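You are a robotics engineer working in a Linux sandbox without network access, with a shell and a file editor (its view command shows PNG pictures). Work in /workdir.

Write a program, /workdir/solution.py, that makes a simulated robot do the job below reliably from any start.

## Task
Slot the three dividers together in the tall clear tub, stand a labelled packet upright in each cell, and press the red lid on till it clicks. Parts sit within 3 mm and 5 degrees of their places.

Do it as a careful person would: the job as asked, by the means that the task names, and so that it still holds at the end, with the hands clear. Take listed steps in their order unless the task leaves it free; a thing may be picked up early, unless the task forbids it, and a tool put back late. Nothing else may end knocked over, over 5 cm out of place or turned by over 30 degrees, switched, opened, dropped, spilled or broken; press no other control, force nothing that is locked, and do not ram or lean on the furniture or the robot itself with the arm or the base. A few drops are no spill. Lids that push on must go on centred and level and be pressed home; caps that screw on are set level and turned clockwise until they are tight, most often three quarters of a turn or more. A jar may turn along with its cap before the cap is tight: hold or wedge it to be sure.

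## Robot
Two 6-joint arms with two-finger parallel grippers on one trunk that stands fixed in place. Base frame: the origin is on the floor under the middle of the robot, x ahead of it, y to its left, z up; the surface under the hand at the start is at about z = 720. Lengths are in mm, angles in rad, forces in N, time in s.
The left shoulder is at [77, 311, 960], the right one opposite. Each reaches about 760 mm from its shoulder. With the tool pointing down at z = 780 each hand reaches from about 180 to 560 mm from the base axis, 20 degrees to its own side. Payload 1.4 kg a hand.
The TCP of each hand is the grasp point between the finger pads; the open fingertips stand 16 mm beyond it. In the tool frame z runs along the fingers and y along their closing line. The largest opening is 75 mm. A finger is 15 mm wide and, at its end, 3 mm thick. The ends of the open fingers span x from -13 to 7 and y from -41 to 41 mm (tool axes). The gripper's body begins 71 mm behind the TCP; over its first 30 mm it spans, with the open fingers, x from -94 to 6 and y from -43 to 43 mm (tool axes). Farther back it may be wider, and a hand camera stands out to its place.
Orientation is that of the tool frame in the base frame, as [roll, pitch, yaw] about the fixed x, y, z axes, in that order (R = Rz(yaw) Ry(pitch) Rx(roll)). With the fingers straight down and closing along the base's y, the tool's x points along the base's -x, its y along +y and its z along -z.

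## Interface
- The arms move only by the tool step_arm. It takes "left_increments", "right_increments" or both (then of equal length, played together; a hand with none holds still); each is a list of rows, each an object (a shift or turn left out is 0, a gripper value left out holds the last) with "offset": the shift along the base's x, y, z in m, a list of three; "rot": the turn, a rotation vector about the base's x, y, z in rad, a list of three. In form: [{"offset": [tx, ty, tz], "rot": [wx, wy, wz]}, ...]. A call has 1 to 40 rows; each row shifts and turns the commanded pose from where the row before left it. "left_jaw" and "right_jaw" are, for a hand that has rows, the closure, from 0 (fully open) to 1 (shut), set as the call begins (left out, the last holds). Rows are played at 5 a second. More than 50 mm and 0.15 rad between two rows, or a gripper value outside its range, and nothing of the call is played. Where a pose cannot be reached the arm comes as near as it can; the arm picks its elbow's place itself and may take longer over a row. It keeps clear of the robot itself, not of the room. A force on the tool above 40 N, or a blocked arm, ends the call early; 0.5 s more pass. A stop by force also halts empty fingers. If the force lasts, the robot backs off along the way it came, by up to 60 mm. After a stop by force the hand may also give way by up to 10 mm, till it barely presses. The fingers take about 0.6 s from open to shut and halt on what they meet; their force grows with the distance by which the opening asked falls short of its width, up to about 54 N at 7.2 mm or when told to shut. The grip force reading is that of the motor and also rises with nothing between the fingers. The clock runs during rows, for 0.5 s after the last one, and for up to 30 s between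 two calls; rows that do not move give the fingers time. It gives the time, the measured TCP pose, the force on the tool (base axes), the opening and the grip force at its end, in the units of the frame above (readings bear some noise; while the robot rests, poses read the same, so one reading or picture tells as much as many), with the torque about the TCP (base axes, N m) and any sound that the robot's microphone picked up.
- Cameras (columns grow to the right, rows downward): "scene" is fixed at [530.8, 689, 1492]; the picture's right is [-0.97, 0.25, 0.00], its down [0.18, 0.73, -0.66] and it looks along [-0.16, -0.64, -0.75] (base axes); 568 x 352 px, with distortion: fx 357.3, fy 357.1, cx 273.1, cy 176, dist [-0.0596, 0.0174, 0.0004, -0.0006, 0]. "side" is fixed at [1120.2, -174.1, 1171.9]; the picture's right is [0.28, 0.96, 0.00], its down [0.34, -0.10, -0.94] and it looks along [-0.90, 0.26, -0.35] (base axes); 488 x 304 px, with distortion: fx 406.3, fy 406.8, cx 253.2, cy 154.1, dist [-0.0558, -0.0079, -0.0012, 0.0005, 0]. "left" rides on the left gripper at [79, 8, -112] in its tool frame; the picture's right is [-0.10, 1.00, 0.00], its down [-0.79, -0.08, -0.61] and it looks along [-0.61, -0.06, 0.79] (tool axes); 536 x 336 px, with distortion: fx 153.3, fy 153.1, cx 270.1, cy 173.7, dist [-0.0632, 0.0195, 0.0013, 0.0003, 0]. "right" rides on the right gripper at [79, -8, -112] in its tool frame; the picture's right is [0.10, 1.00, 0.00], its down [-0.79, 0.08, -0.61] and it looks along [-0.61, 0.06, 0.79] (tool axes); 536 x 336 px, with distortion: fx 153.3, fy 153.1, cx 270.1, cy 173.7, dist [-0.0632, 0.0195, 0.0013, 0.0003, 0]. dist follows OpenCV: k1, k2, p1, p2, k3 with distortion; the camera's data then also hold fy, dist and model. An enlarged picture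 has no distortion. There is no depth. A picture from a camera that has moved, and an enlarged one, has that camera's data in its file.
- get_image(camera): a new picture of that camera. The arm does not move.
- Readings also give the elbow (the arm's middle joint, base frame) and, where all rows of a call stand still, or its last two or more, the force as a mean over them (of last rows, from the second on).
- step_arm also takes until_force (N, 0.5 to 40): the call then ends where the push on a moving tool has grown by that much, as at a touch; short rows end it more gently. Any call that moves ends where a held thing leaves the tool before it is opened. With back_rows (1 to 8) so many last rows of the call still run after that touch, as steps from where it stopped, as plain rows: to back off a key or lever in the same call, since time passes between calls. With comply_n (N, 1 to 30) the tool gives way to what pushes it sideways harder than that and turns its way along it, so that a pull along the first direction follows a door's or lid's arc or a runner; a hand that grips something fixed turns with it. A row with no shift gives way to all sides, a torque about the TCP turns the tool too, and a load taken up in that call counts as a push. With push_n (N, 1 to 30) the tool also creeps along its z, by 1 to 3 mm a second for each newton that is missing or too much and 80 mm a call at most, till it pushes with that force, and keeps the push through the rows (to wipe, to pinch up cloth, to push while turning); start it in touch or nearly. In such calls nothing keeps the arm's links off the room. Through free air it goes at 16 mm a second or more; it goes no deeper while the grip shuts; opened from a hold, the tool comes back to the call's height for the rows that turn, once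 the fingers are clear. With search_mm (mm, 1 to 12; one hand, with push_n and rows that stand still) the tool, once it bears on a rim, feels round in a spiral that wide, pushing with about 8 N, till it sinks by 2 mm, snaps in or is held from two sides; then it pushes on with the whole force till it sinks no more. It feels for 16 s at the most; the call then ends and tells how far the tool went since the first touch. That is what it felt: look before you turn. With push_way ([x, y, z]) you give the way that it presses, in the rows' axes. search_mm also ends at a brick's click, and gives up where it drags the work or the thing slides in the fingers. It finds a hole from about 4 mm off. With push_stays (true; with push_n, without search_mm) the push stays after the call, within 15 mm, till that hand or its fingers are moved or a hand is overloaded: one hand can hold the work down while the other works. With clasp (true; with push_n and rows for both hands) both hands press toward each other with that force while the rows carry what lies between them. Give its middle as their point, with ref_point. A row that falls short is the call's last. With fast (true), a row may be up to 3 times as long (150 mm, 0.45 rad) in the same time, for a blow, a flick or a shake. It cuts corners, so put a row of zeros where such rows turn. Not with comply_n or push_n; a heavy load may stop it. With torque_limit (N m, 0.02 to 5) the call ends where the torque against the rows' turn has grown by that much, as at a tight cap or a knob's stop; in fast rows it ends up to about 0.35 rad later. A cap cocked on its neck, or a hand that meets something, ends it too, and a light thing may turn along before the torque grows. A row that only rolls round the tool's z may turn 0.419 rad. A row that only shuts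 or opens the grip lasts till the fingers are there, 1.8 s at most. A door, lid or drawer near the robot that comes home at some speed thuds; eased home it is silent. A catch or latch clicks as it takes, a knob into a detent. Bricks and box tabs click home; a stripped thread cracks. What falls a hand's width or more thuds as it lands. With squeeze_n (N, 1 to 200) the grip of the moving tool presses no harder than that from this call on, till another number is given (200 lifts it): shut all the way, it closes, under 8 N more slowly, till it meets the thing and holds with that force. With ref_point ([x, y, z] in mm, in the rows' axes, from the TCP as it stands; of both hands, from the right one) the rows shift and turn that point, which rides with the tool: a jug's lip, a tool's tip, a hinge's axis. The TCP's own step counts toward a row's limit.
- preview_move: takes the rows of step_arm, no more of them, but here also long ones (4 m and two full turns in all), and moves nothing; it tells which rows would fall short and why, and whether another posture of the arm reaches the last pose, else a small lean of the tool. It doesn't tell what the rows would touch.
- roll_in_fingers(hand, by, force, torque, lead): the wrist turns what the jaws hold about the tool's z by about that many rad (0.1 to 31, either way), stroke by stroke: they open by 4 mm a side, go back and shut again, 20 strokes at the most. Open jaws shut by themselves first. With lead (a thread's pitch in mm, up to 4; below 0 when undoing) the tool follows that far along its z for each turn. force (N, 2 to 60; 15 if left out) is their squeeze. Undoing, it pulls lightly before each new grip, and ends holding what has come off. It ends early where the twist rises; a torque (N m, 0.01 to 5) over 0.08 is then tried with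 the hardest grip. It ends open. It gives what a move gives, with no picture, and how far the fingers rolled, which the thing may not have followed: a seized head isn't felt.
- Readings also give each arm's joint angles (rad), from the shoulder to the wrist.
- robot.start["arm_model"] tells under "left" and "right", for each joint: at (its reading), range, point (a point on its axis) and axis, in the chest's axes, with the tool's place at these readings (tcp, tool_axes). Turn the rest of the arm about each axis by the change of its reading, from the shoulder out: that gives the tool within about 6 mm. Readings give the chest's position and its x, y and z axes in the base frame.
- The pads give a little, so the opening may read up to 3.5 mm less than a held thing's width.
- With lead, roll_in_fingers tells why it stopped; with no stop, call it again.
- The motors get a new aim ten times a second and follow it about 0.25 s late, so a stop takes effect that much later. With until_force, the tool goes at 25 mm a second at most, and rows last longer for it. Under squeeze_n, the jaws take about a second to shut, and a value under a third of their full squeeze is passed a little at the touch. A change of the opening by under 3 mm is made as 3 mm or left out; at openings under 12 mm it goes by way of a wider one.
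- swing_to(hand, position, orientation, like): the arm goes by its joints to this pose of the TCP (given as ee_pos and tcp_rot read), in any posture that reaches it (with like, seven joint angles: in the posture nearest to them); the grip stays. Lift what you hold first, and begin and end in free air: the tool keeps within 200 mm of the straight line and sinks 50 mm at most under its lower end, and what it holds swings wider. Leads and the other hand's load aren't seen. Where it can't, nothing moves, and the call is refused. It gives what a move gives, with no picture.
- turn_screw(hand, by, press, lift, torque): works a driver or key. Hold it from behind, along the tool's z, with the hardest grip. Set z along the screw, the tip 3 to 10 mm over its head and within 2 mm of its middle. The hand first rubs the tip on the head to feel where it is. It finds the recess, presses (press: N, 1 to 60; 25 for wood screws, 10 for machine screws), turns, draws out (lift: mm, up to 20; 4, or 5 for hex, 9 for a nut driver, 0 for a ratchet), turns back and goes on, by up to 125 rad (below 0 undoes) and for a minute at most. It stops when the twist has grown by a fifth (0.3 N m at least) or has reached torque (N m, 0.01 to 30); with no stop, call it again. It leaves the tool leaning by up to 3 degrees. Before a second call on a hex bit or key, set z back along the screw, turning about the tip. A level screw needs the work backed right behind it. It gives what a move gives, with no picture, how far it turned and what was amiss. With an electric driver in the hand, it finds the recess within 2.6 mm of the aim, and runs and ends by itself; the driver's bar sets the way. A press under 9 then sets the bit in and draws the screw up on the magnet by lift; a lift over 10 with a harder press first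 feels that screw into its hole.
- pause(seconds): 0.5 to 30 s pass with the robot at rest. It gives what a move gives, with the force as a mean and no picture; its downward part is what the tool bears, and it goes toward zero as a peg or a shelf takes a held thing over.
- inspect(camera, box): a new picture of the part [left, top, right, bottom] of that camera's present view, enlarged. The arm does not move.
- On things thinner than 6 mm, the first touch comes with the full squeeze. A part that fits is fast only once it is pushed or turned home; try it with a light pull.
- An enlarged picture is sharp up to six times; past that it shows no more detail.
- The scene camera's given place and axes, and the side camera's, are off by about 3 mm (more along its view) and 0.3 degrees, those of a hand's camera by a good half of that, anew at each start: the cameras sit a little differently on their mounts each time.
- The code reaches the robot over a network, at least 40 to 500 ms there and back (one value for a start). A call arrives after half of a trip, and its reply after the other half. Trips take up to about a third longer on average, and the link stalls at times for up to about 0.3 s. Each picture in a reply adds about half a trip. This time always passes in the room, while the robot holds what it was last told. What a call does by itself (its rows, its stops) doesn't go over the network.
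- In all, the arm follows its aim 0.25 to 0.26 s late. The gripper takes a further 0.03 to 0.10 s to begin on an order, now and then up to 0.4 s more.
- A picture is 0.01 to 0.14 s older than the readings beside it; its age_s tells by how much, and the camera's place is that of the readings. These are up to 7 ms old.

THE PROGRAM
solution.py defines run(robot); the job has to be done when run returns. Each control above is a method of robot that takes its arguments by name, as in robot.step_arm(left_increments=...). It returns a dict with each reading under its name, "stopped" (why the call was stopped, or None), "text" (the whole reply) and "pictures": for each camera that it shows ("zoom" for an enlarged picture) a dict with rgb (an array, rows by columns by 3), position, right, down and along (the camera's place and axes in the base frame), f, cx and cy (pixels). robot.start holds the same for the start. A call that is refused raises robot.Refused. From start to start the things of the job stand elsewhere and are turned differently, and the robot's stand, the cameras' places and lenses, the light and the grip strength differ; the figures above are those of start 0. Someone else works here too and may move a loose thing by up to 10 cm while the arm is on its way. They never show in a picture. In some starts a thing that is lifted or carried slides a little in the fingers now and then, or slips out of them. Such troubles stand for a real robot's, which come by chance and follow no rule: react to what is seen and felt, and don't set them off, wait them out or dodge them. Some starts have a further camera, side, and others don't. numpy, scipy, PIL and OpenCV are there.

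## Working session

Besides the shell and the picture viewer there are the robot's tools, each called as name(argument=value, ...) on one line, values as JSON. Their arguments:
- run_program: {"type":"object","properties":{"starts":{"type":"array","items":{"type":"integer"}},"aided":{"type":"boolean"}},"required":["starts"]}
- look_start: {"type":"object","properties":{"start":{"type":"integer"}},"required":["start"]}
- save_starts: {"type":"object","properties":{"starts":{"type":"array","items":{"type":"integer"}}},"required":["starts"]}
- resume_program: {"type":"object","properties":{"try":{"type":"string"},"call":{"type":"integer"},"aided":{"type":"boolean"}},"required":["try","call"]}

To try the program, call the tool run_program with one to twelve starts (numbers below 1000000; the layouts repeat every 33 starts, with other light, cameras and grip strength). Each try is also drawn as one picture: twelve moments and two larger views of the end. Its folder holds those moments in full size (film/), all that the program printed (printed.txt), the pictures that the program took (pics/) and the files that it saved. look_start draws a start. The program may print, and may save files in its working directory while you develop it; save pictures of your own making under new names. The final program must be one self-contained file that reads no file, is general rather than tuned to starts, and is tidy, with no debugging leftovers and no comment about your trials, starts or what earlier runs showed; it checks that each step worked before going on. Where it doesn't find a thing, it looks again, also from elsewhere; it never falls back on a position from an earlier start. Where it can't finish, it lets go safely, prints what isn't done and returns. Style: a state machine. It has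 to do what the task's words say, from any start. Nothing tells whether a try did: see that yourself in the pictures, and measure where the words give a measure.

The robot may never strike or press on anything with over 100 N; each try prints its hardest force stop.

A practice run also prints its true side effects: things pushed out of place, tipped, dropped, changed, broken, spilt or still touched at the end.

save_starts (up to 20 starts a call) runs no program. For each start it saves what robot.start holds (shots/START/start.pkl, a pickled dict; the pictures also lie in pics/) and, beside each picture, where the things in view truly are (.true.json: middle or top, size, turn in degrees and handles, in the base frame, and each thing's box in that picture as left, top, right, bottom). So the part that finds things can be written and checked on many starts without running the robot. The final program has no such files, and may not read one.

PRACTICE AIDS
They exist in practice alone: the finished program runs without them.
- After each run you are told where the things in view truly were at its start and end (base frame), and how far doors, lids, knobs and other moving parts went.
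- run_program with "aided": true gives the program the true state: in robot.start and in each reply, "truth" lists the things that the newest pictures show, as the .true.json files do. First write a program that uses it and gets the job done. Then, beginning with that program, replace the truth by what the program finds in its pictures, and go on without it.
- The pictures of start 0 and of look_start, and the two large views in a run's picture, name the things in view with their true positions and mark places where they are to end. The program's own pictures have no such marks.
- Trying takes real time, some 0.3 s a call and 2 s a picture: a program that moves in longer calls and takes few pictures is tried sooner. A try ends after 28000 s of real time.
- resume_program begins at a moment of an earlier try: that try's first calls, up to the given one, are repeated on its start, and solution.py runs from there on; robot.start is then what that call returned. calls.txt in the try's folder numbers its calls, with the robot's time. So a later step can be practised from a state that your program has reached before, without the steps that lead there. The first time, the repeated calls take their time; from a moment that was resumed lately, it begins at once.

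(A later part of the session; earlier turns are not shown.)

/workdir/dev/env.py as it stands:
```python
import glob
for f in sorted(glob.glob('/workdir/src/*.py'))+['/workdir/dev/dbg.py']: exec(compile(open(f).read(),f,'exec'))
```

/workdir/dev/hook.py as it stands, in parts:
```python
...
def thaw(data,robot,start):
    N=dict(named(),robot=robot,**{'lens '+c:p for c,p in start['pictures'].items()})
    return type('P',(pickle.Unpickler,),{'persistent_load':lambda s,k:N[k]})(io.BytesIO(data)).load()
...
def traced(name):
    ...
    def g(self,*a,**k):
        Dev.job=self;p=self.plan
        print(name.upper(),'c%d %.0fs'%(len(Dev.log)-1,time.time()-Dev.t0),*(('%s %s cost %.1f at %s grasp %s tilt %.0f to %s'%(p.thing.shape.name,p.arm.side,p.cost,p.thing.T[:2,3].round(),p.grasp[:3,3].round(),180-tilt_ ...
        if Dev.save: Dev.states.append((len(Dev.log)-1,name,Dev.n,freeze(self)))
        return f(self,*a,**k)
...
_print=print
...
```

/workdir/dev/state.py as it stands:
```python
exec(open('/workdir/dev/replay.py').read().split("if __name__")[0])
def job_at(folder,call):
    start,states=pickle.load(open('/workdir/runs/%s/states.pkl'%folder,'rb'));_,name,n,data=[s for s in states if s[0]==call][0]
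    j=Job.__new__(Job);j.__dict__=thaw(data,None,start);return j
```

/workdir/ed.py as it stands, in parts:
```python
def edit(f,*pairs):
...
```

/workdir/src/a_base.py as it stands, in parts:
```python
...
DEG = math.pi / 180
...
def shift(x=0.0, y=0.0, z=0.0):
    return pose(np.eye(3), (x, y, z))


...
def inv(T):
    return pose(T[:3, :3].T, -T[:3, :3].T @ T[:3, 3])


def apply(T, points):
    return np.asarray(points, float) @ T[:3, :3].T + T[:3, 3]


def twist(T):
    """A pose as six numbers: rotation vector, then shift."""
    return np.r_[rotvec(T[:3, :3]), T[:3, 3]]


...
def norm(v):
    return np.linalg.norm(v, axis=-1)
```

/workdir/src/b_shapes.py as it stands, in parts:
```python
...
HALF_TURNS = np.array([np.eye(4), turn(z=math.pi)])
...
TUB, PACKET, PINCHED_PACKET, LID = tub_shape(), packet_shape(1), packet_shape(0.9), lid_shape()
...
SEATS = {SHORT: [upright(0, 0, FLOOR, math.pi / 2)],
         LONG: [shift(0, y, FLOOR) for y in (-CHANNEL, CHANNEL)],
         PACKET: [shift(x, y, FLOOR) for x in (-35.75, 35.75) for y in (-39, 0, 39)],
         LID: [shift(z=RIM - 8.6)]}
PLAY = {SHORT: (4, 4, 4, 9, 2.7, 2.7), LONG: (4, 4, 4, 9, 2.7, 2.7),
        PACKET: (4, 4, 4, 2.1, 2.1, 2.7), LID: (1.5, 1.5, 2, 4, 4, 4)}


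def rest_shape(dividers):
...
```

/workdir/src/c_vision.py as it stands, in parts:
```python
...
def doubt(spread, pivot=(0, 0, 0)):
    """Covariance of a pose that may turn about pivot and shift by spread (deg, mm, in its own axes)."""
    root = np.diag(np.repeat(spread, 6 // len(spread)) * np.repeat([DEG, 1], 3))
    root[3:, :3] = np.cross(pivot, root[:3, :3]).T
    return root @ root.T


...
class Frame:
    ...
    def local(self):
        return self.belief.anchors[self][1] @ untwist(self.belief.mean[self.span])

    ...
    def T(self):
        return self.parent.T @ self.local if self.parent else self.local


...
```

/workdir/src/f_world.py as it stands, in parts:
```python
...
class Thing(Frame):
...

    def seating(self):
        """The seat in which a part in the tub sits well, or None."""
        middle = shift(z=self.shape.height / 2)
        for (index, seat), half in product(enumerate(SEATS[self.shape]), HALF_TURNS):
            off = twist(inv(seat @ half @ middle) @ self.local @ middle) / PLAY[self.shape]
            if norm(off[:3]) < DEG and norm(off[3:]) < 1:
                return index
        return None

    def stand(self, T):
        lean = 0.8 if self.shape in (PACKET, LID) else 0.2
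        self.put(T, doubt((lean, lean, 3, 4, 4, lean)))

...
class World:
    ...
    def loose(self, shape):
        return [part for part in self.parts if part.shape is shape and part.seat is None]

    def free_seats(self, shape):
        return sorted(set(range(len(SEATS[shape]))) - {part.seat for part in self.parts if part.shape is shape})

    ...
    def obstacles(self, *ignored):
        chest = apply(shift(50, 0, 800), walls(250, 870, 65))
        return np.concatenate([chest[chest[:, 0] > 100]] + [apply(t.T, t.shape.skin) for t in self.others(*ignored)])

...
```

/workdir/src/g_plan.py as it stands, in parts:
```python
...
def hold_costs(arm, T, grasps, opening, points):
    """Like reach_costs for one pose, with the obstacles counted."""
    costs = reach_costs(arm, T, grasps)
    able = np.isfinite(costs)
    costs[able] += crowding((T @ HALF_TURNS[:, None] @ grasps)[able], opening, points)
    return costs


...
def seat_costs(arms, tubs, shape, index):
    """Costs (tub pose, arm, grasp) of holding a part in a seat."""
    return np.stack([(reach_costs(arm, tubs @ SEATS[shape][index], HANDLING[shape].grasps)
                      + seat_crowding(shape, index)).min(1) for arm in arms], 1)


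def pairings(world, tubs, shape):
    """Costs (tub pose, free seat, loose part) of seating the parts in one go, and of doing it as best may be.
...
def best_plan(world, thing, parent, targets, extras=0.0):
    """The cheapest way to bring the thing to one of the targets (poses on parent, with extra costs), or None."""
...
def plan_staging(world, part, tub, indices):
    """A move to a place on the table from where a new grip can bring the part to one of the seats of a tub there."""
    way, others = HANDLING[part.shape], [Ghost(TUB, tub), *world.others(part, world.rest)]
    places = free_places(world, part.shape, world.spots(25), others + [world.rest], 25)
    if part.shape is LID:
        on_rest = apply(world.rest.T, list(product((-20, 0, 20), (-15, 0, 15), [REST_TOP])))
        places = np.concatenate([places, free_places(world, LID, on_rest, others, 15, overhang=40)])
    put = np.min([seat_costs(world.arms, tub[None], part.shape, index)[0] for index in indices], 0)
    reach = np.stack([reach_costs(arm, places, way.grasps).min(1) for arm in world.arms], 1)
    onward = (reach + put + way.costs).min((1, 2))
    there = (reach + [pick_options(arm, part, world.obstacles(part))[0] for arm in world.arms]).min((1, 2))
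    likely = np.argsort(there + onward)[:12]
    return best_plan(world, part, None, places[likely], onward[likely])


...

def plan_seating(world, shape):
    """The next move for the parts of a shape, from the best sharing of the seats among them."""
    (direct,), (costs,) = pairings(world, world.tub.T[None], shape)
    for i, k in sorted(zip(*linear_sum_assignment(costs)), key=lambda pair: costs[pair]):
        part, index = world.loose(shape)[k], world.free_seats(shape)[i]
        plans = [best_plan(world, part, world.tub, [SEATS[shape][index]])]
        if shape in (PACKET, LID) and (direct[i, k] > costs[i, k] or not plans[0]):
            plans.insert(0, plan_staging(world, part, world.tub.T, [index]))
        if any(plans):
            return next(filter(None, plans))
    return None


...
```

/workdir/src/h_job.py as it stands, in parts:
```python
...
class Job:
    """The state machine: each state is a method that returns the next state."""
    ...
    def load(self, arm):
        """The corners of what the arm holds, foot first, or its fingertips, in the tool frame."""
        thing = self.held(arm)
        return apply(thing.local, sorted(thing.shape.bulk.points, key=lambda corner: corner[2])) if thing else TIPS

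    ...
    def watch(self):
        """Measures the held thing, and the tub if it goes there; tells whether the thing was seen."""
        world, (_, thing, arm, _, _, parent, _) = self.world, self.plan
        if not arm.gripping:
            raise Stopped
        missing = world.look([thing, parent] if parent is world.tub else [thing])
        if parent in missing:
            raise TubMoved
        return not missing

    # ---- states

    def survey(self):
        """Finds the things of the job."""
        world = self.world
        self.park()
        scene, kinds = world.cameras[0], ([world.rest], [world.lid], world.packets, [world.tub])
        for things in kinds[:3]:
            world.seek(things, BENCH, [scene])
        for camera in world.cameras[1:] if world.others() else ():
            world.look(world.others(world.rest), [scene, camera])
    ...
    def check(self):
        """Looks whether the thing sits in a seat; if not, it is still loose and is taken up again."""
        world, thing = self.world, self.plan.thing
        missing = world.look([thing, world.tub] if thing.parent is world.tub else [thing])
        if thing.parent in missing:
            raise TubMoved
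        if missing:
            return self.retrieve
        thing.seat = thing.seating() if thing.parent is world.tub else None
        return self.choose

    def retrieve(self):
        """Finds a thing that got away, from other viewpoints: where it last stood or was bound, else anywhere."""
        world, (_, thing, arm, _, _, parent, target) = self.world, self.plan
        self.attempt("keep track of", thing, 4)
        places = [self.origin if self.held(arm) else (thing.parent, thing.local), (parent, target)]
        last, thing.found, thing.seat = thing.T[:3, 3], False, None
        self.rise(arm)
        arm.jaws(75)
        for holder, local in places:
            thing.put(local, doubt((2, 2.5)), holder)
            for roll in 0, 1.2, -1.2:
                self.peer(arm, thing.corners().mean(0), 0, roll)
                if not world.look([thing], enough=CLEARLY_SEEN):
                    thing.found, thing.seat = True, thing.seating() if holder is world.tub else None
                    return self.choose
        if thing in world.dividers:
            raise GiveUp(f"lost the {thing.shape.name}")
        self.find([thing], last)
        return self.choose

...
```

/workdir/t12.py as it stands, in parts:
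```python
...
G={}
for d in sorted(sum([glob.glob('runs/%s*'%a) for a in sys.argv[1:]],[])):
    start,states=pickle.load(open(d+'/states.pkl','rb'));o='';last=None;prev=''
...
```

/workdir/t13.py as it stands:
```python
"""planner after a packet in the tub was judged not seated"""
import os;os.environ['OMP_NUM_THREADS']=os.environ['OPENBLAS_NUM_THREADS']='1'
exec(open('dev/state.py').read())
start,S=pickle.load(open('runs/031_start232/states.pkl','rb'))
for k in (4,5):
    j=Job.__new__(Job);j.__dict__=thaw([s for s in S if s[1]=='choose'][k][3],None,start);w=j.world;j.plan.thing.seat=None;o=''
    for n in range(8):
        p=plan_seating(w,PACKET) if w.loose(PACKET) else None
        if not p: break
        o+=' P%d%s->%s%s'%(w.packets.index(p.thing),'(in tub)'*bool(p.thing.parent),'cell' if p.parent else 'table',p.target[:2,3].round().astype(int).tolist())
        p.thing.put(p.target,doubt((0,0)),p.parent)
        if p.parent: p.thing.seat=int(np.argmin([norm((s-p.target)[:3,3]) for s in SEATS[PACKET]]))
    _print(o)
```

```bash
cd /workdir && python3 - <<'E'
from ed import edit
edit('src/g_plan.py',
('''    put = np.min([seat_costs(world.arms, tub[None], part.shape, index)[0] for index in indices], 0)
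''','''    points = np.r_[world.obstacles(part, world.tub), apply(tub, TUB.skin)]
    put = np.min([[hold_costs(arm, tub @ SEATS[part.shape][index], way.grasps, way.width, points)
                   for arm in world.arms] for index in indices], (0, 2))
'''),
('''    """The next move for the parts of a shape, from the best sharing of the seats among them."""
    (direct,), (costs,) = pairings(world, world.tub.T[None], shape)
    for i, k in sorted(zip(*linear_sum_assignment(costs)), key=lambda pair: costs[pair]):
        part, index = world.loose(shape)[k], world.free_seats(shape)[i]
''','''    """The next move for the parts of a shape: one that sits badly, else by the best sharing of the seats."""
    for part in world.loose(shape):
        if part.parent is world.tub:
            return plan_reseating(world, part)
    (direct,), (costs,) = pairings(world, world.tub.T[None], shape)
    for i, k in sorted(zip(*linear_sum_assignment(costs)), key=lambda pair: costs[pair]):
        part, index = world.loose(shape)[k], world.free_seats(shape)[i]
'''),
('def plan_seating(world, shape):','''def plan_reseating(world, part):
    return best_plan(world, part, world.tub, [SEATS[part.shape][part.seating()[1]]])


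def plan_seating(world, shape):'''))
edit('src/f_world.py',
('    def seating(self):','    def stand(self, T):','''    def seating(self):
        """For a part in the tub: the share of its play by which it is off the nearest seat, and that seat."""
        middle, fits = shift(z=self.shape.height / 2), []
        for (index, seat), half in product(enumerate(SEATS[self.shape]), HALF_TURNS):
            off = twist(inv(seat @ half @ middle) @ self.local @ middle) / PLAY[self.shape]
            fits.append((max(norm(off[:3]) / DEG, norm(off[3:])), index))
        return min(fits)

'''))
edit('src/b_shapes.py',('PACKET: (4, 4, 4, 2.1, 2.1, 2.7)','PACKET: (5, 5, 5, 3, 3, 3)'),
('LID: (1.5, 1.5, 2, 4, 4, 4)}\n','LID: (1.5, 1.5, 2, 4, 4, 4)}\nSAFE_SHARE = 0.7  # of a packet\'s play; the rest is left for errors of sight\n'))
edit('src/h_job.py',
('''        return not missing

''','''        return not missing

    def judge(self, thing):
        """Notes the seat that a part sits in; a packet that only just fits gets none while it can be set anew."""
        thing.seat = None
        if thing.parent is self.world.tub:
            misfit, seat = thing.seating()
            doubtful = thing.shape is PACKET and misfit > SAFE_SHARE and self.tries["pick up", thing] < 4
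            if misfit < 1 and not (doubtful and plan_reseating(self.world, thing)):
                thing.seat = seat

'''),
('        thing.seat = thing.seating() if thing.parent is world.tub else None\n','        self.judge(thing)\n'),
('                    thing.found, thing.seat = True, thing.seating() if holder is world.tub else None\n','                    thing.found = True\n                    self.judge(thing)\n'))
E
grep -n "seating()" src/*.py dev/*.py; python3 t13.py
cat > t14.py <<'E'
"""can each placed part be re-seated, when 0 / 2.5 / 4 mm off?"""
import os;os.environ['OMP_NUM_THREADS']=os.environ['OPENBLAS_NUM_THREADS']='1'
exec(open('dev/state.py').read())
C=Counter();rng=np.random.default_rng(0);M=[]
for d in sorted(sum([glob.glob('runs/%s*'%a) for a in sys.argv[1:]],[])):
    start,S=pickle.load(open(d+'/states.pkl','rb'))
    for a,s in zip(S,S[1:]):
        if (a[1],s[1])!=('check','choose'): continue
        j=Job.__new__(Job);j.__dict__=thaw(s[3],None,start);w=j.world;t=j.plan.thing
        if t.parent is not w.tub: continue
        L=t.local
        if t.shape is PACKET: M.append(t.seating()[0])
        for r in (0,2.5,4) if t.shape is PACKET else (0,):
            x=rng.uniform(0,7);t.put(shift(r*math.cos(x),r*math.sin(x))@L,doubt((0,0)),w.tub);ok=bool(plan_reseating(w,t));C[t.shape.name,r,ok]+=1
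            if not ok: _print(d[5:],s[0],t.shape.name,r,t.local[:2,3],'cost %.1f'%j.plan.cost)
_print(C,np.sort(M)[-10:])
E
python3 t14.py 026 024 | tail -30
```

```text
src/g_plan.py:188:    return best_plan(world, part, world.tub, [SEATS[part.shape][part.seating()[1]]])
src/h_job.py:166:            misfit, seat = thing.seating()
 P1(in tub)->cell[-36, 0] P2->cell[36, 0] P0->cell[-36, -39] P3->cell[-36, 39] P4->cell[36, -39] P5->cell[36, 39]
 P2(in tub)->cell[36, 0] P0->cell[-36, -39] P3->cell[-36, 39] P4->cell[36, -39] P5->cell[36, 39]
026_start111 388 packet 4 [-36.92  43.87] cost 0.9
Counter({('packet', 0, True): 133, ('packet', 2.5, True): 133, ('packet', 4, True): 132, ('long divider', 0, True): 44, ('lid', 0, True): 44, ('short divider', 0, True): 22, ('packet', 4, False): 1}) [0.61 0.65 0.65 0.67 0.72 0.79 0.83 0.86 0.86 0.9 ]
```

```bash
cd /workdir && ls && wc -l src/*.py && cat build.sh && cat src/h_job.py
```

```text
build.sh
cal2.pkl
cut.py
dev
drift.py
ed.py
full.txt
gauge.py
lags.pkl
lay.png
lay.py
measure.py
moved.py
mv.py
o1.txt
o2.txt
old
pics
pk.npy
plot.py
runs
shots
show.py
slides.py
solution.py
src
start0
summ.py
t1.py
t10.py
t11.py
t12.py
t13.py
t14.py
t2.py
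t3.py
t3_1.txt
t3_2.txt
t3_3.txt
t4.py
t5.py
t6.py
t7.py
t8.py
t9.py
tile.py
truth.py
v.png
var
   79 src/a_base.py
  168 src/b_shapes.py
  301 src/c_vision.py
   86 src/d_kin.py
  195 src/e_arm.py
  201 src/f_world.py
  215 src/g_plan.py
  399 src/h_job.py
 1644 total
#!/bin/bash
cd /workdir
if [ "$1" = final ]; then cat src/*.py > solution.py; else cat src/*.py dev/dbg.py dev/hook.py $1 > solution.py; fi
python3 -c "import ast;ast.parse(open('solution.py').read())" && wc -l solution.py


# ---------------------------------------------------------------- the job

# The heights over its place at which a thing halts on its way down, and how nearly it is aimed there (0: not at all).
HALTS = {SHORT: {106: 2, 84: 1, 64: 0, -3: 0}, LONG: {106: 2, 84: 1, 64: 0, 52: 0, -3: 0},
         PACKET: {105: 2, 74: 1.5, 52: 0, 2: 1}, LID: {20: 2, 13: 1, -3: 0}}
PLAIN_HALTS = {25: 1.5, -3: 0}


class GiveUp(Exception):
    """The job cannot be finished."""


class TubMoved(Exception):
    """The tub is not where it was."""


class Job:
    """The state machine: each state is a method that returns the next state."""

    def __init__(self, robot):
        self.world = World(robot)
        self.plan = self.origin = self.failure = None
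        self.tries = Counter()
        self.handy_spot = np.zeros(3)  # where the tub was last judged to stand well

    def attempt(self, verb, thing, most):
        """Counts a try, and gives up after that many."""
        self.tries[verb, thing] += 1
        if self.tries[verb, thing] > most:
            raise GiveUp(f"could not {verb} the {thing.shape.name}")

    def clicked(self):
        return any(word in arm.sounds for arm in self.world.arms for word in ("snap", "click"))

    # ---- moving

    def held(self, arm):
        return next((thing for thing in self.world.others() if thing.parent is arm), None)

    def load(self, arm):
        """The corners of what the arm holds, foot first, or its fingertips, in the tool frame."""
        thing = self.held(arm)
        return apply(thing.local, sorted(thing.shape.bulk.points, key=lambda corner: corner[2])) if thing else TIPS

    def foot(self, arm):
        return self.load(arm)[:4]

    def floor(self, arm):
        """The height at which the arm's load clears everything on the table."""
        return CARRY + (0 if self.held(arm) else 35 if self.world.lid.parent else 10)

    def raised(self, arm, tool):
        return shift(z=max(0, self.floor(arm) - apply(tool, self.load(arm))[:, 2].min())) @ tool

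    def rise(self, arm):
        if (self.raised(arm, arm.T) - arm.T)[2, 3] > 3:
            arm.slide(self.raised(arm, arm.T), self.foot(arm))

    def go(self, arm, tool):
        self.rise(arm)
        arm.travel(arm.eased(self.raised(arm, tool), self.foot(arm)), self.load(arm), self.floor(arm))

    def park(self, but=None):
        """Takes the arms out of the way, to where their cameras overlook the bench, and lets them go slack."""
        for arm in self.world.arms:
            if arm is not but and norm((arm.T - arm.post)[:3, 3]) + 100 * norm(twist(inv(arm.T) @ arm.post)[:3]) > 60:
                self.go(arm, arm.post)
                arm.play([arm.q])
                if arm.gap < 70 and not self.held(arm):
                    arm.jaws(75)

    def peer(self, arm, target, swerve=0.0, roll=0.0):
        """Points the hand at a place from above."""
        out = target - arm.link.base
        bearing = math.atan2(out[1], out[0]) + swerve
        at = apply(upright(*arm.link.base[:2], TABLE + 220, bearing), (np.clip(norm(out[:2]) - 50, 270, 440), 0, 0))
        lean = np.cross((0, 0, -1), target - at) / norm(target - at)
        tool = pose(rot(lean * min(1, 0.6 / norm(lean))), at) @ turn(z=bearing + roll) @ DOWN
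        if arm.room(self.raised(arm, tool)).min() > 0.03:
            self.park(but=arm)
            self.go(arm, tool)

    def goal(self, height=0.0):
        """The tool pose that holds the thing that high over its place."""
        _, thing, _, _, _, parent, target = self.plan
        return shift(z=height) @ (parent.T @ target if parent else target) @ inv(thing.local)

    def miss(self, height):
        return self.plan.arm.miss(self.goal(max(height, 0)), self.foot(self.plan.arm))

    def in_reach(self):
        arm = self.plan.arm
        over = arm.eased(self.raised(arm, self.goal()), self.foot(arm))
        return arm.room(np.array([over, self.goal()])).min() > -0.03

    def lower(self, height):
        """Lets the thing down to that height over its place; tells whether nothing held it up."""
        arm = self.plan.arm
        for beyond in 0, 5:
            if self.miss(height)[1] > 4:
                arm.slide(self.goal(height - beyond), self.foot(arm), 6, 24)
        if self.miss(height)[1] > 5:
            self.watch()
        return self.miss(height)[1] <= 5

    def align(self, height, within):
        """Aims the thing at its place by sight, from that height; tells whether it is all the way down there."""
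        arm = self.plan.arm
        for _ in range(4):
            if within:
                arm.settle(self.goal(height), self.foot(arm), within, 4 if height > 15 else 2.5)
            seen = self.watch() or height < 10
            if seen and (self.miss(height)[0] < 1.6 * within or not within):
                break
        return seen and self.miss(height)[1] < 6

    def turn_back(self):
        """Makes the place where the held thing came from its goal."""
        self.plan = self.plan._replace(parent=self.origin[0], target=self.origin[1])

    # ---- looking

    def find(self, things, near=None):
        """Searches near a place, then the whole bench, then each part of it from close by."""
        world = self.world
        nearby = [] if near is None else [(near[0] - 157, near[0] + 157, near[1] - 157, near[1] + 157)]
        for thing in things:
            for member in [thing] + world.inside(thing):
                member.found = False
        if nearby and world.seek(things, nearby):
            return
        self.park()
        if world.seek(things, BENCH):
            return
        for region in nearby + BENCH:
            middle = np.r_[np.reshape(region, (2, 2)).mean(1), TABLE]
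            self.peer(min(world.arms, key=lambda arm: norm(arm.link.base - middle)), middle)
            if world.seek(things, [region]):
                return
        raise GiveUp(f"could not find the {things[0].shape.name}")

    def stayed(self, thing):
        """Measures a thing anew, searching if need be; tells whether it is still where the plan has it."""
        before = thing.corners()
        if self.world.look([thing]):
            self.find([thing.parent or thing], before.mean(0))
            return False
        return norm(thing.corners() - before).max() < 10

    def watch(self):
        """Measures the held thing, and the tub if it goes there; tells whether the thing was seen."""
        world, (_, thing, arm, _, _, parent, _) = self.world, self.plan
        if not arm.gripping:
            raise Stopped
        missing = world.look([thing, parent] if parent is world.tub else [thing])
        if parent in missing:
            raise TubMoved
        return not missing

    def judge(self, thing):
        """Notes the seat that a part sits in; a packet that only just fits gets none while it can be set anew."""
        thing.seat = None
        if thing.parent is self.world.tub:
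            misfit, seat = thing.seating()
            doubtful = thing.shape is PACKET and misfit > SAFE_SHARE and self.tries["pick up", thing] < 4
            if misfit < 1 and not (doubtful and plan_reseating(self.world, thing)):
                thing.seat = seat

    # ---- states

    def survey(self):
        """Finds the things of the job."""
        world = self.world
        self.park()
        scene, kinds = world.cameras[0], ([world.rest], [world.lid], world.packets, [world.tub])
        for things in kinds[:3]:
            world.seek(things, BENCH, [scene])
        for camera in world.cameras[1:] if world.others() else ():
            world.look(world.others(world.rest), [scene, camera])
        for things in kinds:
            if not all(thing.found for thing in things):
                self.find([thing for thing in things if not thing.found])
        world.mark_area()
        return self.calibrate

    def calibrate(self):
        """Learns each arm's errors by looking at the tub from several postures."""
        world = self.world
        for arm, camera in zip(world.arms, world.cameras[1:]):
            for swerve, roll in (0, 0), (0.25, 1.2), (-0.25, 0), (0.1, -1.2):
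                self.peer(arm, apply(world.tub.T, (0, 0, 50)), swerve, roll)
                if world.tub in world.look([world.tub, *world.dividers], [world.cameras[0], camera]):
                    self.find([world.tub], world.tub.T[:3, 3])
        return self.choose

    def choose(self):
        """Plans the next move: the parts in their order, after moving the tub if its cells are hard to reach."""
        world = self.world
        shape = next(filter(world.loose, SEATS), None)
        if not shape:
            return self.finish if self.clicked() else self.press
        self.plan = plan_restanding(world) if norm(world.tub.T[:3, 3] - self.handy_spot) > 20 else None
        if not self.plan:
            self.handy_spot = world.tub.T[:3, 3]
            self.plan = plan_seating(world, shape) or plan_restanding(world)
        if not self.plan:
            raise GiveUp(f"could not reach to put the {shape.name} in its place")
        return self.approach

    def approach(self):
        """Brings the open hand just over the thing, looking on the way."""
        _, thing, arm, approach, *_ = self.plan
        self.attempt("pick up", thing, 9)
        self.park(but=arm)
        arm.jaws(opening_for(thing))
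        self.go(arm, thing.T @ approach)
        if not all(map(self.stayed, dict.fromkeys([self.world.tub, thing]))):
            return self.choose
        arm.slide(shift(z=30) @ thing.T @ approach)
        return self.grip if self.stayed(thing) else self.choose

    def grip(self):
        """Closes the fingers on the thing; their opening and force tell whether they have it."""
        _, thing, arm, approach, grasp, *_ = self.plan
        way = HANDLING[thing.shape]
        arm.settle(shift(z=30) @ thing.T @ approach, TIPS, 1.5, 6)
        arm.slide(thing.T @ approach, stride=4)
        if arm.miss(thing.T @ approach, TIPS)[1] > 10:
            return self.withdraw
        arm.settle(thing.T @ approach, TIPS, 1.3, 2.5)
        grasp = shift(*((inv(thing.T) @ arm.T - grasp)[:3, 3] * (1, 0, 1))) @ grasp
        arm.jaws(0, way.squeeze)
        if not arm.gripping or arm.gap > way.width + 4:
            return self.withdraw
        self.origin = thing.parent, thing.local
        thing.put(inv(grasp), doubt((0.4, 1, 0.4, 1, 0.3, 1), grasp[:3, 3]), arm)
        for each in self.world.arms:
            each.sounds = ""
        return self.lift

    def lift(self):
        """Takes the thing straight up, and sees how it sits in the fingers."""
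        self.rise(self.plan.arm)
        if not self.plan.arm.gripping:
            return self.retrieve
        self.world.look([self.plan.thing])
        return self.carry

    def carry(self):
        """Brings the thing over its place, or back if that is out of reach as it is held now."""
        self.attempt("seat", self.plan.thing, 12)
        if not self.in_reach():
            self.turn_back()
        self.go(self.plan.arm, self.goal())
        self.watch()
        return self.insert if self.miss(0)[0] < 15 else self.carry

    def insert(self):
        """Lets the thing down by stages; where it catches, it is lifted for another try."""
        halts = HALTS[self.plan.thing.shape] if self.plan.parent is self.world.tub else PLAIN_HALTS
        for height, within in halts.items():
            if not (self.lower(height) and self.align(height, within)):
                return self.lift
        return self.release

    def release(self):
        """Hands the thing over to what it stands on."""
        _, thing, _, _, _, parent, target = self.plan
        local = inv(parent.T) @ thing.T if parent else thing.T
        level = upright(*local[:2, 3], target[2, 3], yaw_of(local))
        if not parent:
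            thing.stand(level)
        elif thing.shape is LID:
            thing.put(local, doubt((2, 3)), parent)
        elif thing.shape is PACKET:
            thing.put(level, doubt((1.2, 0.4, 1.5, 1.5, 1.5, 0.5)), parent)
        else:
            thing.put(target, doubt((0.3, 0.4)), parent)
        return self.withdraw

    def withdraw(self):
        """Opens the fingers and draws them straight up."""
        _, thing, arm, *_ = self.plan
        arm.jaws(min(75, max(arm.gap, opening_for(thing))))
        self.rise(arm)
        arm.jaws(75)
        return self.finish if self.failure else self.check

    def check(self):
        """Looks whether the thing sits in a seat; if not, it is still loose and is taken up again."""
        world, thing = self.world, self.plan.thing
        missing = world.look([thing, world.tub] if thing.parent is world.tub else [thing])
        if thing.parent in missing:
            raise TubMoved
        if missing:
            return self.retrieve
        self.judge(thing)
        return self.choose

    def retrieve(self):
        """Finds a thing that got away, from other viewpoints: where it last stood or was bound, else anywhere."""
        world, (_, thing, arm, _, _, parent, target) = self.world, self.plan
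        self.attempt("keep track of", thing, 4)
        places = [self.origin if self.held(arm) else (thing.parent, thing.local), (parent, target)]
        last, thing.found, thing.seat = thing.T[:3, 3], False, None
        self.rise(arm)
        arm.jaws(75)
        for holder, local in places:
            thing.put(local, doubt((2, 2.5)), holder)
            for roll in 0, 1.2, -1.2:
                self.peer(arm, thing.corners().mean(0), 0, roll)
                if not world.look([thing], enough=CLEARLY_SEEN):
                    thing.found = True
                    self.judge(thing)
                    return self.choose
        if thing in world.dividers:
            raise GiveUp(f"lost the {thing.shape.name}")
        self.find([thing], last)
        return self.choose

    def follow_tub(self):
        """Draws the hand clear and finds where the tub has gone."""
        world = self.world
        self.attempt("keep track of", world.tub, 8)
        self.rise(self.plan.arm)
        if world.look([world.tub]):
            self.find([world.tub], world.tub.T[:3, 3])
            self.park(but=self.plan.arm)
        return self.lift if self.held(self.plan.arm) else self.check

    def recover(self):
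        """After a move that ended early: goes on from what is in the hand."""
        self.attempt("move freely at", self.world.tub, 12)
        if not self.plan:
            return self.survey
        return self.lift if self.held(self.plan.arm) else self.withdraw

    def press(self):
        """Pushes the lid down on both sides of its handle, harder each time, till it clicks."""
        world, lid = self.world, self.world.lid
        self.attempt("press home", lid, 4)
        self.plan = plan_pressing(world)
        if not self.plan:
            raise GiveUp("could not reach to press the lid")
        arm, grasp = self.plan.arm, self.plan.grasp
        self.park(but=arm)
        arm.jaws(PRESSING.opening)
        self.go(arm, lid.T @ grasp)
        if not self.stayed(lid):
            return self.check
        arm.slide(shift(z=28) @ lid.T @ grasp)
        arm.settle(shift(z=28) @ lid.T @ grasp, TIPS, 2.0)
        arm.slide(lid.T @ grasp, stride=6)
        for force in 20, 27, 32:
            if not self.clicked():
                arm.bear_down(force)
        return self.withdraw

    def abandon(self):
        """Sets what is still held down where it came from."""
        if not (self.plan and self.held(self.plan.arm)):
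            return self.finish
        self.turn_back()
        self.park(but=self.plan.arm)
        self.go(self.plan.arm, self.goal())
        if self.lower(25) and self.align(25, 1.5):
            self.lower(-3)
        return self.release

    def finish(self):
        """Takes the hands clear."""
        self.park()
        return None

    def report(self):
        left = Counter(part.shape.name for part in self.world.parts if part.seat is None)
        undone = [f"{name} not in place ({count})" for name, count in left.items()]
        undone += [] if self.clicked() else ["lid not clicked home"]
        print(f"Not finished: {self.failure}. Still open: {', '.join(undone)}." if undone else
              "Done: three dividers and six packets are in the tub, and the lid has clicked home.")


def run(robot):
    """Steps through the states; after a failure, each further trouble leads to a plainer ending."""
    job = Job(robot)
    remedies = {Stopped: job.recover, TubMoved: job.follow_tub}
    endings = iter([job.abandon, job.abandon, job.finish, None])
    state = job.survey
    while state:
        try:
            state = state()
        except Exception as trouble:
            if type(trouble) in remedies and not job.failure:
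                state = remedies[type(trouble)]
            else:
                job.failure, state = job.failure or trouble, next(endings)
    job.report()
```

```bash
cd /workdir && cat var/fault.py && cat dev/hook.py && cat dev/dbg.py && cat t3.py && cat t3_3.txt | cut -c1-200
```

```text
def which():
    c=[t for t in Dev.log[0][2]['truth'] if t['name']=='tall clear tub'][0]['centre']
    return {(521,-98):'low',(426,-84):'high',(318,-206):'divider',(432,-92):'quit long',(401,-151):'refuse',(410,3):'bias',(423,-42):'ram',(466,-37):'quit packet'}[round(c[0]),round(c[1])]
HEIGHTS={'low':{TUB:[22],SHORT:[10],LONG:[12,22],PACKET:[8,16,28],LID:[30]},'high':{PACKET:[50,70,90,110,110,110]},'divider':{SHORT:[40],LONG:[60,100]}}
_lift=Job.lift;DONE=set()
def once(*k):
    if k in DONE: return False
    DONE.add(k);print('INJECT',which(),*[getattr(x,'name',x) for x in k if not isinstance(x,Thing)]);return True
def lift(self):
    arm,t=self.plan.arm,self.plan.thing;H=HEIGHTS.get(which(),{}).get(t.shape)
    if H and ('drop',t) not in DONE:
        DONE.add(('drop',t));h=H.pop(0);print('INJECT drop',t.shape.name,h)
        arm.slide(shift(z=h)@arm.T,self.foot(arm));arm.jaws(arm.gap+6)
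        if h<=19: arm.slide(shift(z=25)@arm.T)
        arm.jaws(0,HANDLING[t.shape].squeeze)
        raise Stopped
    return _lift(self)
Job.lift=lift
_lower2=Job.lower
def lower(self,h):
    arm,t=self.plan.arm,self.plan.thing;w=which()
    if w=='quit long' and t.shape is LONG and h==52 and once('quit'): raise GiveUp('injected')
    if w=='quit packet' and t.shape is PACKET and h==2 and once('quit'): raise ValueError('injected')
    if w=='refuse' and t.shape is SHORT and h==84 and once('refuse'): arm.call([{'offset':[0,0,.2]}])
    if w=='bias' and h=={SHORT:64,LONG:64,PACKET:52,LID:-3}.get(t.shape) and once('bias',t.shape):
        arm.slide(shift(*(t.T[:3,1]*(14 if t.shape is PACKET else 6)))@self.goal(h),self.foot(arm),6,24)
    return _lower2(self,h)
Job.lower=lower
_grip2=Job.grip
def grip(self):
    arm,t=self.plan.arm,self.plan.thing
    if which()=='ram' and t.shape in(SHORT,LID) and once('ram',t.shape):
        arm.slide(t.T@self.plan.approach,stride=4);arm.call([{'offset':[0,0,-.004]}]*(30 if t.shape is LID else 2),until_force=8 if t.shape is LID else .5);raise Stopped
    return _grip2(self)
Job.grip=grip
# ======== development hooks (not part of the final program)
import os,traceback
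NAMES={'packet':'yellow label packet','lid':'red tub lid','short divider':'short divider','long divider':'long divider','tub':'tall clear tub','divider rest':'divider rest'}
class Dev: log=[];truth={};n=0;last=[];job=None;t0=time.time();moves=[];save=True;dir='.'
class Proxy:
    def __init__(s,r): s.r=r;s.start=r.start;s.Refused=r.Refused;Dev.log.append(('start',{},r.start))
    def __getattr__(s,name):
        def f(**k):
            r=getattr(s.r,name)(**k);rr=dict(r)
            if r.get('pictures'): rr['pictures']={c:dict(p,rgb=cv2.imencode('.png',np.asarray(p['rgb']))[1]) for c,p in r['pictures'].items()} if Dev.save else None
            Dev.log.append((name,k,rr))
            for t in r.get('truth') or []: Dev.truth[(t['name'],tuple(t['centre']))]=t
            if r.get('stopped'): print('   STOPPED',len(Dev.log)-1,r['stopped'])
            if name!='inspect':
                for l in r['text'].split('\n'):
                    if not l.startswith(('left','right','chest','clock')): print('   TEXT',len(Dev.log)-1,l)
            return r
        return f
def versus(t):
    c=apply(t.T,(0,0,t.shape.height/2));T=[u for u in Dev.truth.values() if u['name']==NAMES[t.shape.name]]
    if not T: return ''
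    u=min(T,key=lambda u:norm(c-u['centre']))
    return 'err %s yaw %.1f tilt %.1f/%s'%((c-u['centre']).round(1),wrap(yaw_of(t.T)-u.get('yaw',0)*DEG,math.pi)/DEG,tilt_of(t.T)/DEG,u.get('tilt'))
_sight=World.sightings
def sight(self,views,things):
    Dev.last=views;return _sight(self,views,things)
World.sightings=sight
_look=World.look
def look(self,things,*a,**k):
    Dev.truth={};t0=time.process_time();r=_look(self,things,*a,**k);Dev.n+=1;dt=time.process_time()-t0
    S=_sight(self,Dev.last,things)
    for s in S: s.cull();s.measure(1.2)
    print('  look %d c%d %.1fs'%(Dev.n,len(Dev.log)-1,dt),' | '.join('%s%s %.2f (%s) %s'%('MISSING '*(t in r),t.shape.name[:6].strip(),support([s for s in S if s.thing is t]),' '.join('%s%.2f/%d'%(s.view.camera.name[0],support([s]),s.length) for s in S if s.thing is t),versus(t)) for t in things))
    p=Dev.job.plan
    if p and p.thing in things and p.thing.parent and p.thing.parent is not self.rest: print('       misfit',(twist(inv(p.parent.T@p.target if p.parent else p.target)@p.thing.T)/U).round(1),'gap',p.arm.gap,'F',p.arm.reply[p.arm.side+'_wrist_force'],'slid',(twist(inv(p.grasp)@inv(p.thing.local))/U).round(1) if p.thing.parent is p.arm else '')
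    if Dev.last: cv2.imwrite(Dev.dir+'/look%03d.jpg'%Dev.n,tile([draw([s for s in S if s.view is v],text='%d %s'%(Dev.n,v.camera.name)) for v in Dev.last],3),[1,88])
    return r
World.look=look
_play=Arm.play
def play(self,aims,*a,**k):
    q0=self.q;r=_play(self,aims,*a,**k);Dev.moves.append((self.side,q0,np.array(aims),self.q,self.reply[self.side+'_wrist_force'],self.reply[self.side+'_ft_torque'],len(Dev.log)-1));return r
Arm.play=play
_settle=Arm.settle
def settle(self,tool,points,*a,**k):
    n=len(Dev.log);m=self.miss(tool,points);r=_settle(self,tool,points,*a,**k);print('       settle %.1f %.1f -> %.1f %.1f in %d'%(*m,*self.miss(tool,points),len(Dev.log)-n));return r
Arm.settle=settle
_lower=Job.lower
def lower(self,h):
    n=len(Dev.moves);r=_lower(self,h);print('       lower %d: %.1f %.1f in %d%s'%(h,*self.miss(h),len(Dev.moves)-n,'' if r else ' BLOCKED'));return r
Job.lower=lower
import io
Dev.states=[];Dev.resume=None
def named(): return {k:v for k,v in globals().items() if isinstance(v,Shape) or (isinstance(v,type) and v.__module__==Job.__module__)}
def freeze(job):
    ids={id(v):k for k,v in named().items()};ids[id(job.world.arms[0].robot)]='robot'
    for c in job.world.cameras: ids[id(c.lens)]='lens '+c.name
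    b=io.BytesIO();p=type('P',(pickle.Pickler,),{'persistent_id':lambda s,o:ids.get(id(o))})(b);p.dump(job.__dict__);return b.getvalue()
def thaw(data,robot,start):
    N=dict(named(),robot=robot,**{'lens '+c:p for c,p in start['pictures'].items()})
    return type('P',(pickle.Unpickler,),{'persistent_load':lambda s,k:N[k]})(io.BytesIO(data)).load()
def resume(folder,call,state=None):
    start,states=pickle.load(open('/workdir/runs/%s/states.pkl'%folder,'rb'));_,name,n,data=[s for s in states if s[0]==call][0]
    def init(self,robot): self.__dict__=thaw(data,robot,start);Dev.log[:]=[('start',{},start)]+[None]*call;Dev.n=n;Dev.job=self
    Job.__init__=init;Job.survey=lambda self:getattr(self,state or name)
def traced(name):
    f=getattr(Job,name)
    def g(self,*a,**k):
        Dev.job=self;p=self.plan
        print(name.upper(),'c%d %.0fs'%(len(Dev.log)-1,time.time()-Dev.t0),*(('%s %s cost %.1f at %s grasp %s tilt %.0f to %s'%(p.thing.shape.name,p.arm.side,p.cost,p.thing.T[:2,3].round(),p.grasp[:3,3].round(),180-tilt_of(p.grasp)/DEG,p.target[:3,3].round()),) if name=='approach' else ()))
        if Dev.save: Dev.states.append((len(Dev.log)-1,name,Dev.n,freeze(self)))
        return f(self,*a,**k)
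    setattr(Job,name,g)
for name in list(vars(Job))[list(vars(Job)).index('survey'):]:
    if callable(getattr(Job,name,None)) and not name.startswith('_'): traced(name)
_run=run
_print=print
Dev.out=None
def print(*a,**k):
    t=' '.join(map(str,a))
    if not Dev.save: return _print(t)
    Dev.out=Dev.out or open('full.txt','w');Dev.out.write(t+'\n');Dev.out.flush()
    if not t.startswith((' ','CHOOSE','APPROACH','GRIP','LIFT','CARRY','INSERT','RELEASE','CHECK','WITHDRAW','REPORT','SURVEY','CALIB','FINISH')) or 'heard' in t: _print(t[-900:])
def run(robot):
    cv2.setNumThreads(1)
    try: _run(Proxy(robot))
    except Exception: print(traceback.format_exc())
    finally:
        if Dev.save: pickle.dump(Dev.log,open('log.pkl','wb'));pickle.dump(Dev.moves,open('moves.pkl','wb'));pickle.dump((Dev.log[0][2],Dev.states),open('states.pkl','wb'))
    print('END c%d %.0fs'%(len(Dev.log)-1,time.time()-Dev.t0))
_distinct=distinct
def distinct(rows,scale,apart,count):
    r=_distinct(rows,scale,apart,count)
    if apart==25: print('  candidates',' '.join('%.2f(%d,%d)'%tuple(x[:3]) for x in r))
    return r
import pickle,sys,time,glob
np.set_printoptions(precision=2,suppress=True,linewidth=200)
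U=np.repeat([DEG,1],3)
def tilt_of(T): return math.acos(np.clip(T[2,2],-1,1))
def wrap(a,p=2*math.pi): return (a+p/2)%p-p/2
def tile(ims,n,sc=1):
    h=max(i.shape[0] for i in ims);w=max(i.shape[1] for i in ims)
    ims=[np.pad(i,((0,h-i.shape[0]),(0,w-i.shape[1]),(0,0))) for i in ims]
    while len(ims)%n: ims.append(ims[0]*0)
    o=np.vstack([np.hstack(ims[i:i+n]) for i in range(0,len(ims),n)])
    return cv2.resize(o,None,fx=sc,fy=sc,interpolation=cv2.INTER_AREA if sc<1 else cv2.INTER_CUBIC) if sc!=1 else o
def draw(sightings,sc=1.0,gain=1.3,text='',view=None):
    im=cv2.resize(np.clip((view or sightings[0].view).rgb[...,::-1]*gain,0,255).astype(np.uint8),None,fx=sc,fy=sc,interpolation=cv2.INTER_CUBIC)
    for s in sightings:
        o=s.outline();_,px,run,n=[p[s.view.inside(o[1])] for p in o];_,off,w=s.measure(1.2)
        for p,r,o,ww in zip(px,run,off,w):
            l=min(1,np.linalg.norm(r)/4)
            a,b=[tuple(np.rint(((p+k*r+.5)*sc-.5)*16).astype(int).tolist()) for k in(-.3,.3)]
            cv2.line(im,a,b,(0,255,0) if ww/l>.3 else (255,0,255),1,cv2.LINE_AA,4)
    cv2.putText(im,text+' '+' '.join('%.2f'%support([s]) for s in sightings),(3,14),0,.45,(0,255,255))
    return im
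import os;os.environ['OMP_NUM_THREADS']=os.environ['OPENBLAS_NUM_THREADS']='1'
exec(open('dev/env.py').read())
from lay import things
def world_at(st,seed=None):
    class R: start=pickle.load(open('shots/%d/start.pkl'%st,'rb'))
    j=Job(R);w=j.world;k=0
    for t in things(st):
        T=upright(*t['centre'][:2],t['foot_top_z'][0],t.get('yaw',0)*DEG) if 'foot_top_z' in t else None
        if t['name']=='tall clear tub': w.tub.stand(T)
        if t['name']=='red tub lid': w.lid.stand(T)
        if t['name']=='short divider': w.rest.stand(T@shift(z=-14))
        if t['name']=='yellow label packet': w.packets[k].stand(T);k+=1
    for t in (w.tub,w.rest,*w.parts): t.found=True
    if seed is not None:
        n=w.arms[1].span.stop;w.belief.mean[:n]+=np.random.default_rng(seed*100+st).multivariate_normal(np.zeros(n),w.belief.covariance[:n,:n])
    w.mark_area();return j
if __name__=='__main__':
  for st in range(33):
    j=world_at(st,int(sys.argv[1]));w=j.world;o='%2d'%st;t0=time.time()
    try:
        for n in range(20):
            if j.choose()!=j.approach: break
            p=j.plan;o+=' %s%s%s%.0f'%('' if p.parent else '*',p.thing.shape.name[:2].title(),p.arm.side[0],p.cost)
            p.thing.put(p.target,doubt((0,0)),p.parent)
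            if p.parent: p.thing.seat=int(np.argmin([norm((s-p.target)[:3,3]) for s in SEATS[p.thing.shape]]))
    except GiveUp as e: o+=' FAIL '+str(e)
    print(o,'%.1fs'%(time.time()-t0),flush=True)
 0 Shl3 Lol1 Lol1 Par0 Par0 Par1 Par1 Par1 Par3 Lil1 8.1s
 1 Shr0 Lor0 Lor0 Par0 Par0 Par0 Par0 Par0 Par0 Lir1 10.0s
 2 Shr0 Lor0 Lol1 Par0 Par0 Par0 Par0 Par1 Par2 Lil1 6.3s
 3 Shr0 Lor0 Lor0 Par0 Par0 Par0 Par0 Par1 Par1 Lil0 8.3s
 4 Shr3 Lor1 Lol2 Par0 Par0 Par0 Par0 Par1 Par1 Lil4 6.8s
 5 Shl0 Lol0 Lol0 Par0 Par0 Pal0 Par0 Par3 Par5 Lil0 4.2s
 6 *Tur20 Shr0 Lor0 Lor0 Par0 Par0 Par1 Par1 Par1 Par2 Lil4 18.8s
 7 Shr0 Lor0 Lor0 Par0 Par0 Par0 Par0 Par0 Par0 Lil2 6.9s
 8 *Tur18 Shr0 Lor0 Lor1 Par0 Par0 Par0 Par0 Par2 Par3 Lil1 18.9s
 9 *Tur20 Shr0 Lor0 Lor0 Par0 Par0 Par0 Par1 Par1 Par3 Lil2 18.3s
10 Shl0 Lol0 Lol0 Par0 Pal0 Par0 Pal0 Par1 Par4 Lil0 5.9s
11 Shl0 Lor1 Lol1 Par0 Par0 Par0 Par1 Par1 Par1 Lil2 7.0s
12 *Tul30 Shl2 Lol1 Lol1 Pal0 Pal1 Par1 Pal2 Pal3 Par4 Lil1 17.4s
13 Shl3 Lol2 Lor3 Par0 Par0 Par0 Par1 Par2 Par3 Lil2 7.6s
14 Shr1 Lor1 Lor1 Par0 Par0 Par1 Par1 Par3 Par3 *Lil3 Lir1 5.5s
15 Shl1 Lol1 Lor1 Par0 Par0 Par0 Par0 Par0 Par1 Lil1 7.3s
16 Shr0 Lor0 Lor0 Par0 Par0 Par0 Par1 Par3 Pal7 *Lil0 Lir0 4.9s
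17 *Tur19 Shr0 Lor0 Lor1 Par0 Par0 Par1 Par1 Par1 Par2 Lil2 10.8s
18 Shl1 Lor1 Lor2 Par0 Par0 Par0 Par0 Par0 Par1 Lil4 6.9s
19 Shr0 Lor1 Lor2 Par0 Par1 Par1 Par1 Par3 Par5 *Lil1 Lir0 6.0s
20 Shl1 Lol0 Lol1 Par0 Par0 Par0 Par0 Par1 Par3 Lil0 9.1s
21 Shl0 Lol0 Lor0 Par0 Par0 Par0 Par0 Par0 Par0 Lil0 8.1s
22 Shl0 Lol0 Lol0 Par0 Par0 Par0 Par0 Par0 Par4 Lil0 6.7s
23 Shr0 Lor0 Lor0 Par0 Par0 Par0 Par2 Par3 Par5 *Lil5 Lir4 4.3s
24 Shl0 Lol0 Lol1 Par0 Par0 Par0 Par0 Par1 Pal2 Lil0 7.8s
25 Shl0 Lol0 Lol1 Pal0 Par1 Par1 Par3 Pal5 Par6 Lil0 3.5s
26 *Tur23 Shl2 Lol1 Lol1 Par0 Par0 Par1 Par1 Pal2 Par3 Lil1 12.3s
27 *Tur24 Shr0 Lor0 Lor0 Par0 Par0 Par0 Par1 Par1 Par4 *Lil0 Lir0 16.2s
28 *Tur13 Shl0 Lol0 Lol0 Par0 Par0 Par0 Par0 Pal1 Par1 Lil0 19.0s
29 Shr0 Lor0 Lor0 Par0 Par0 Par0 Par0 Par0 Par0 Lir3 6.3s
30 *Par0 *Tur29 Shl3 Lol1 Lol2 Par0 Par0 Par1 Par1 Par1 Par5 Lil1 28.9s
31 *Tur26 Shl1 Lol0 Lol1 Par0 Par0 Par0 Par0 Par1 Pal10 Lil0 18.4s
32 Shr0 Lor0 Lor0 Par0 Par0 Par0 Par0 Par0 Par1 Lil2 5.8s
```

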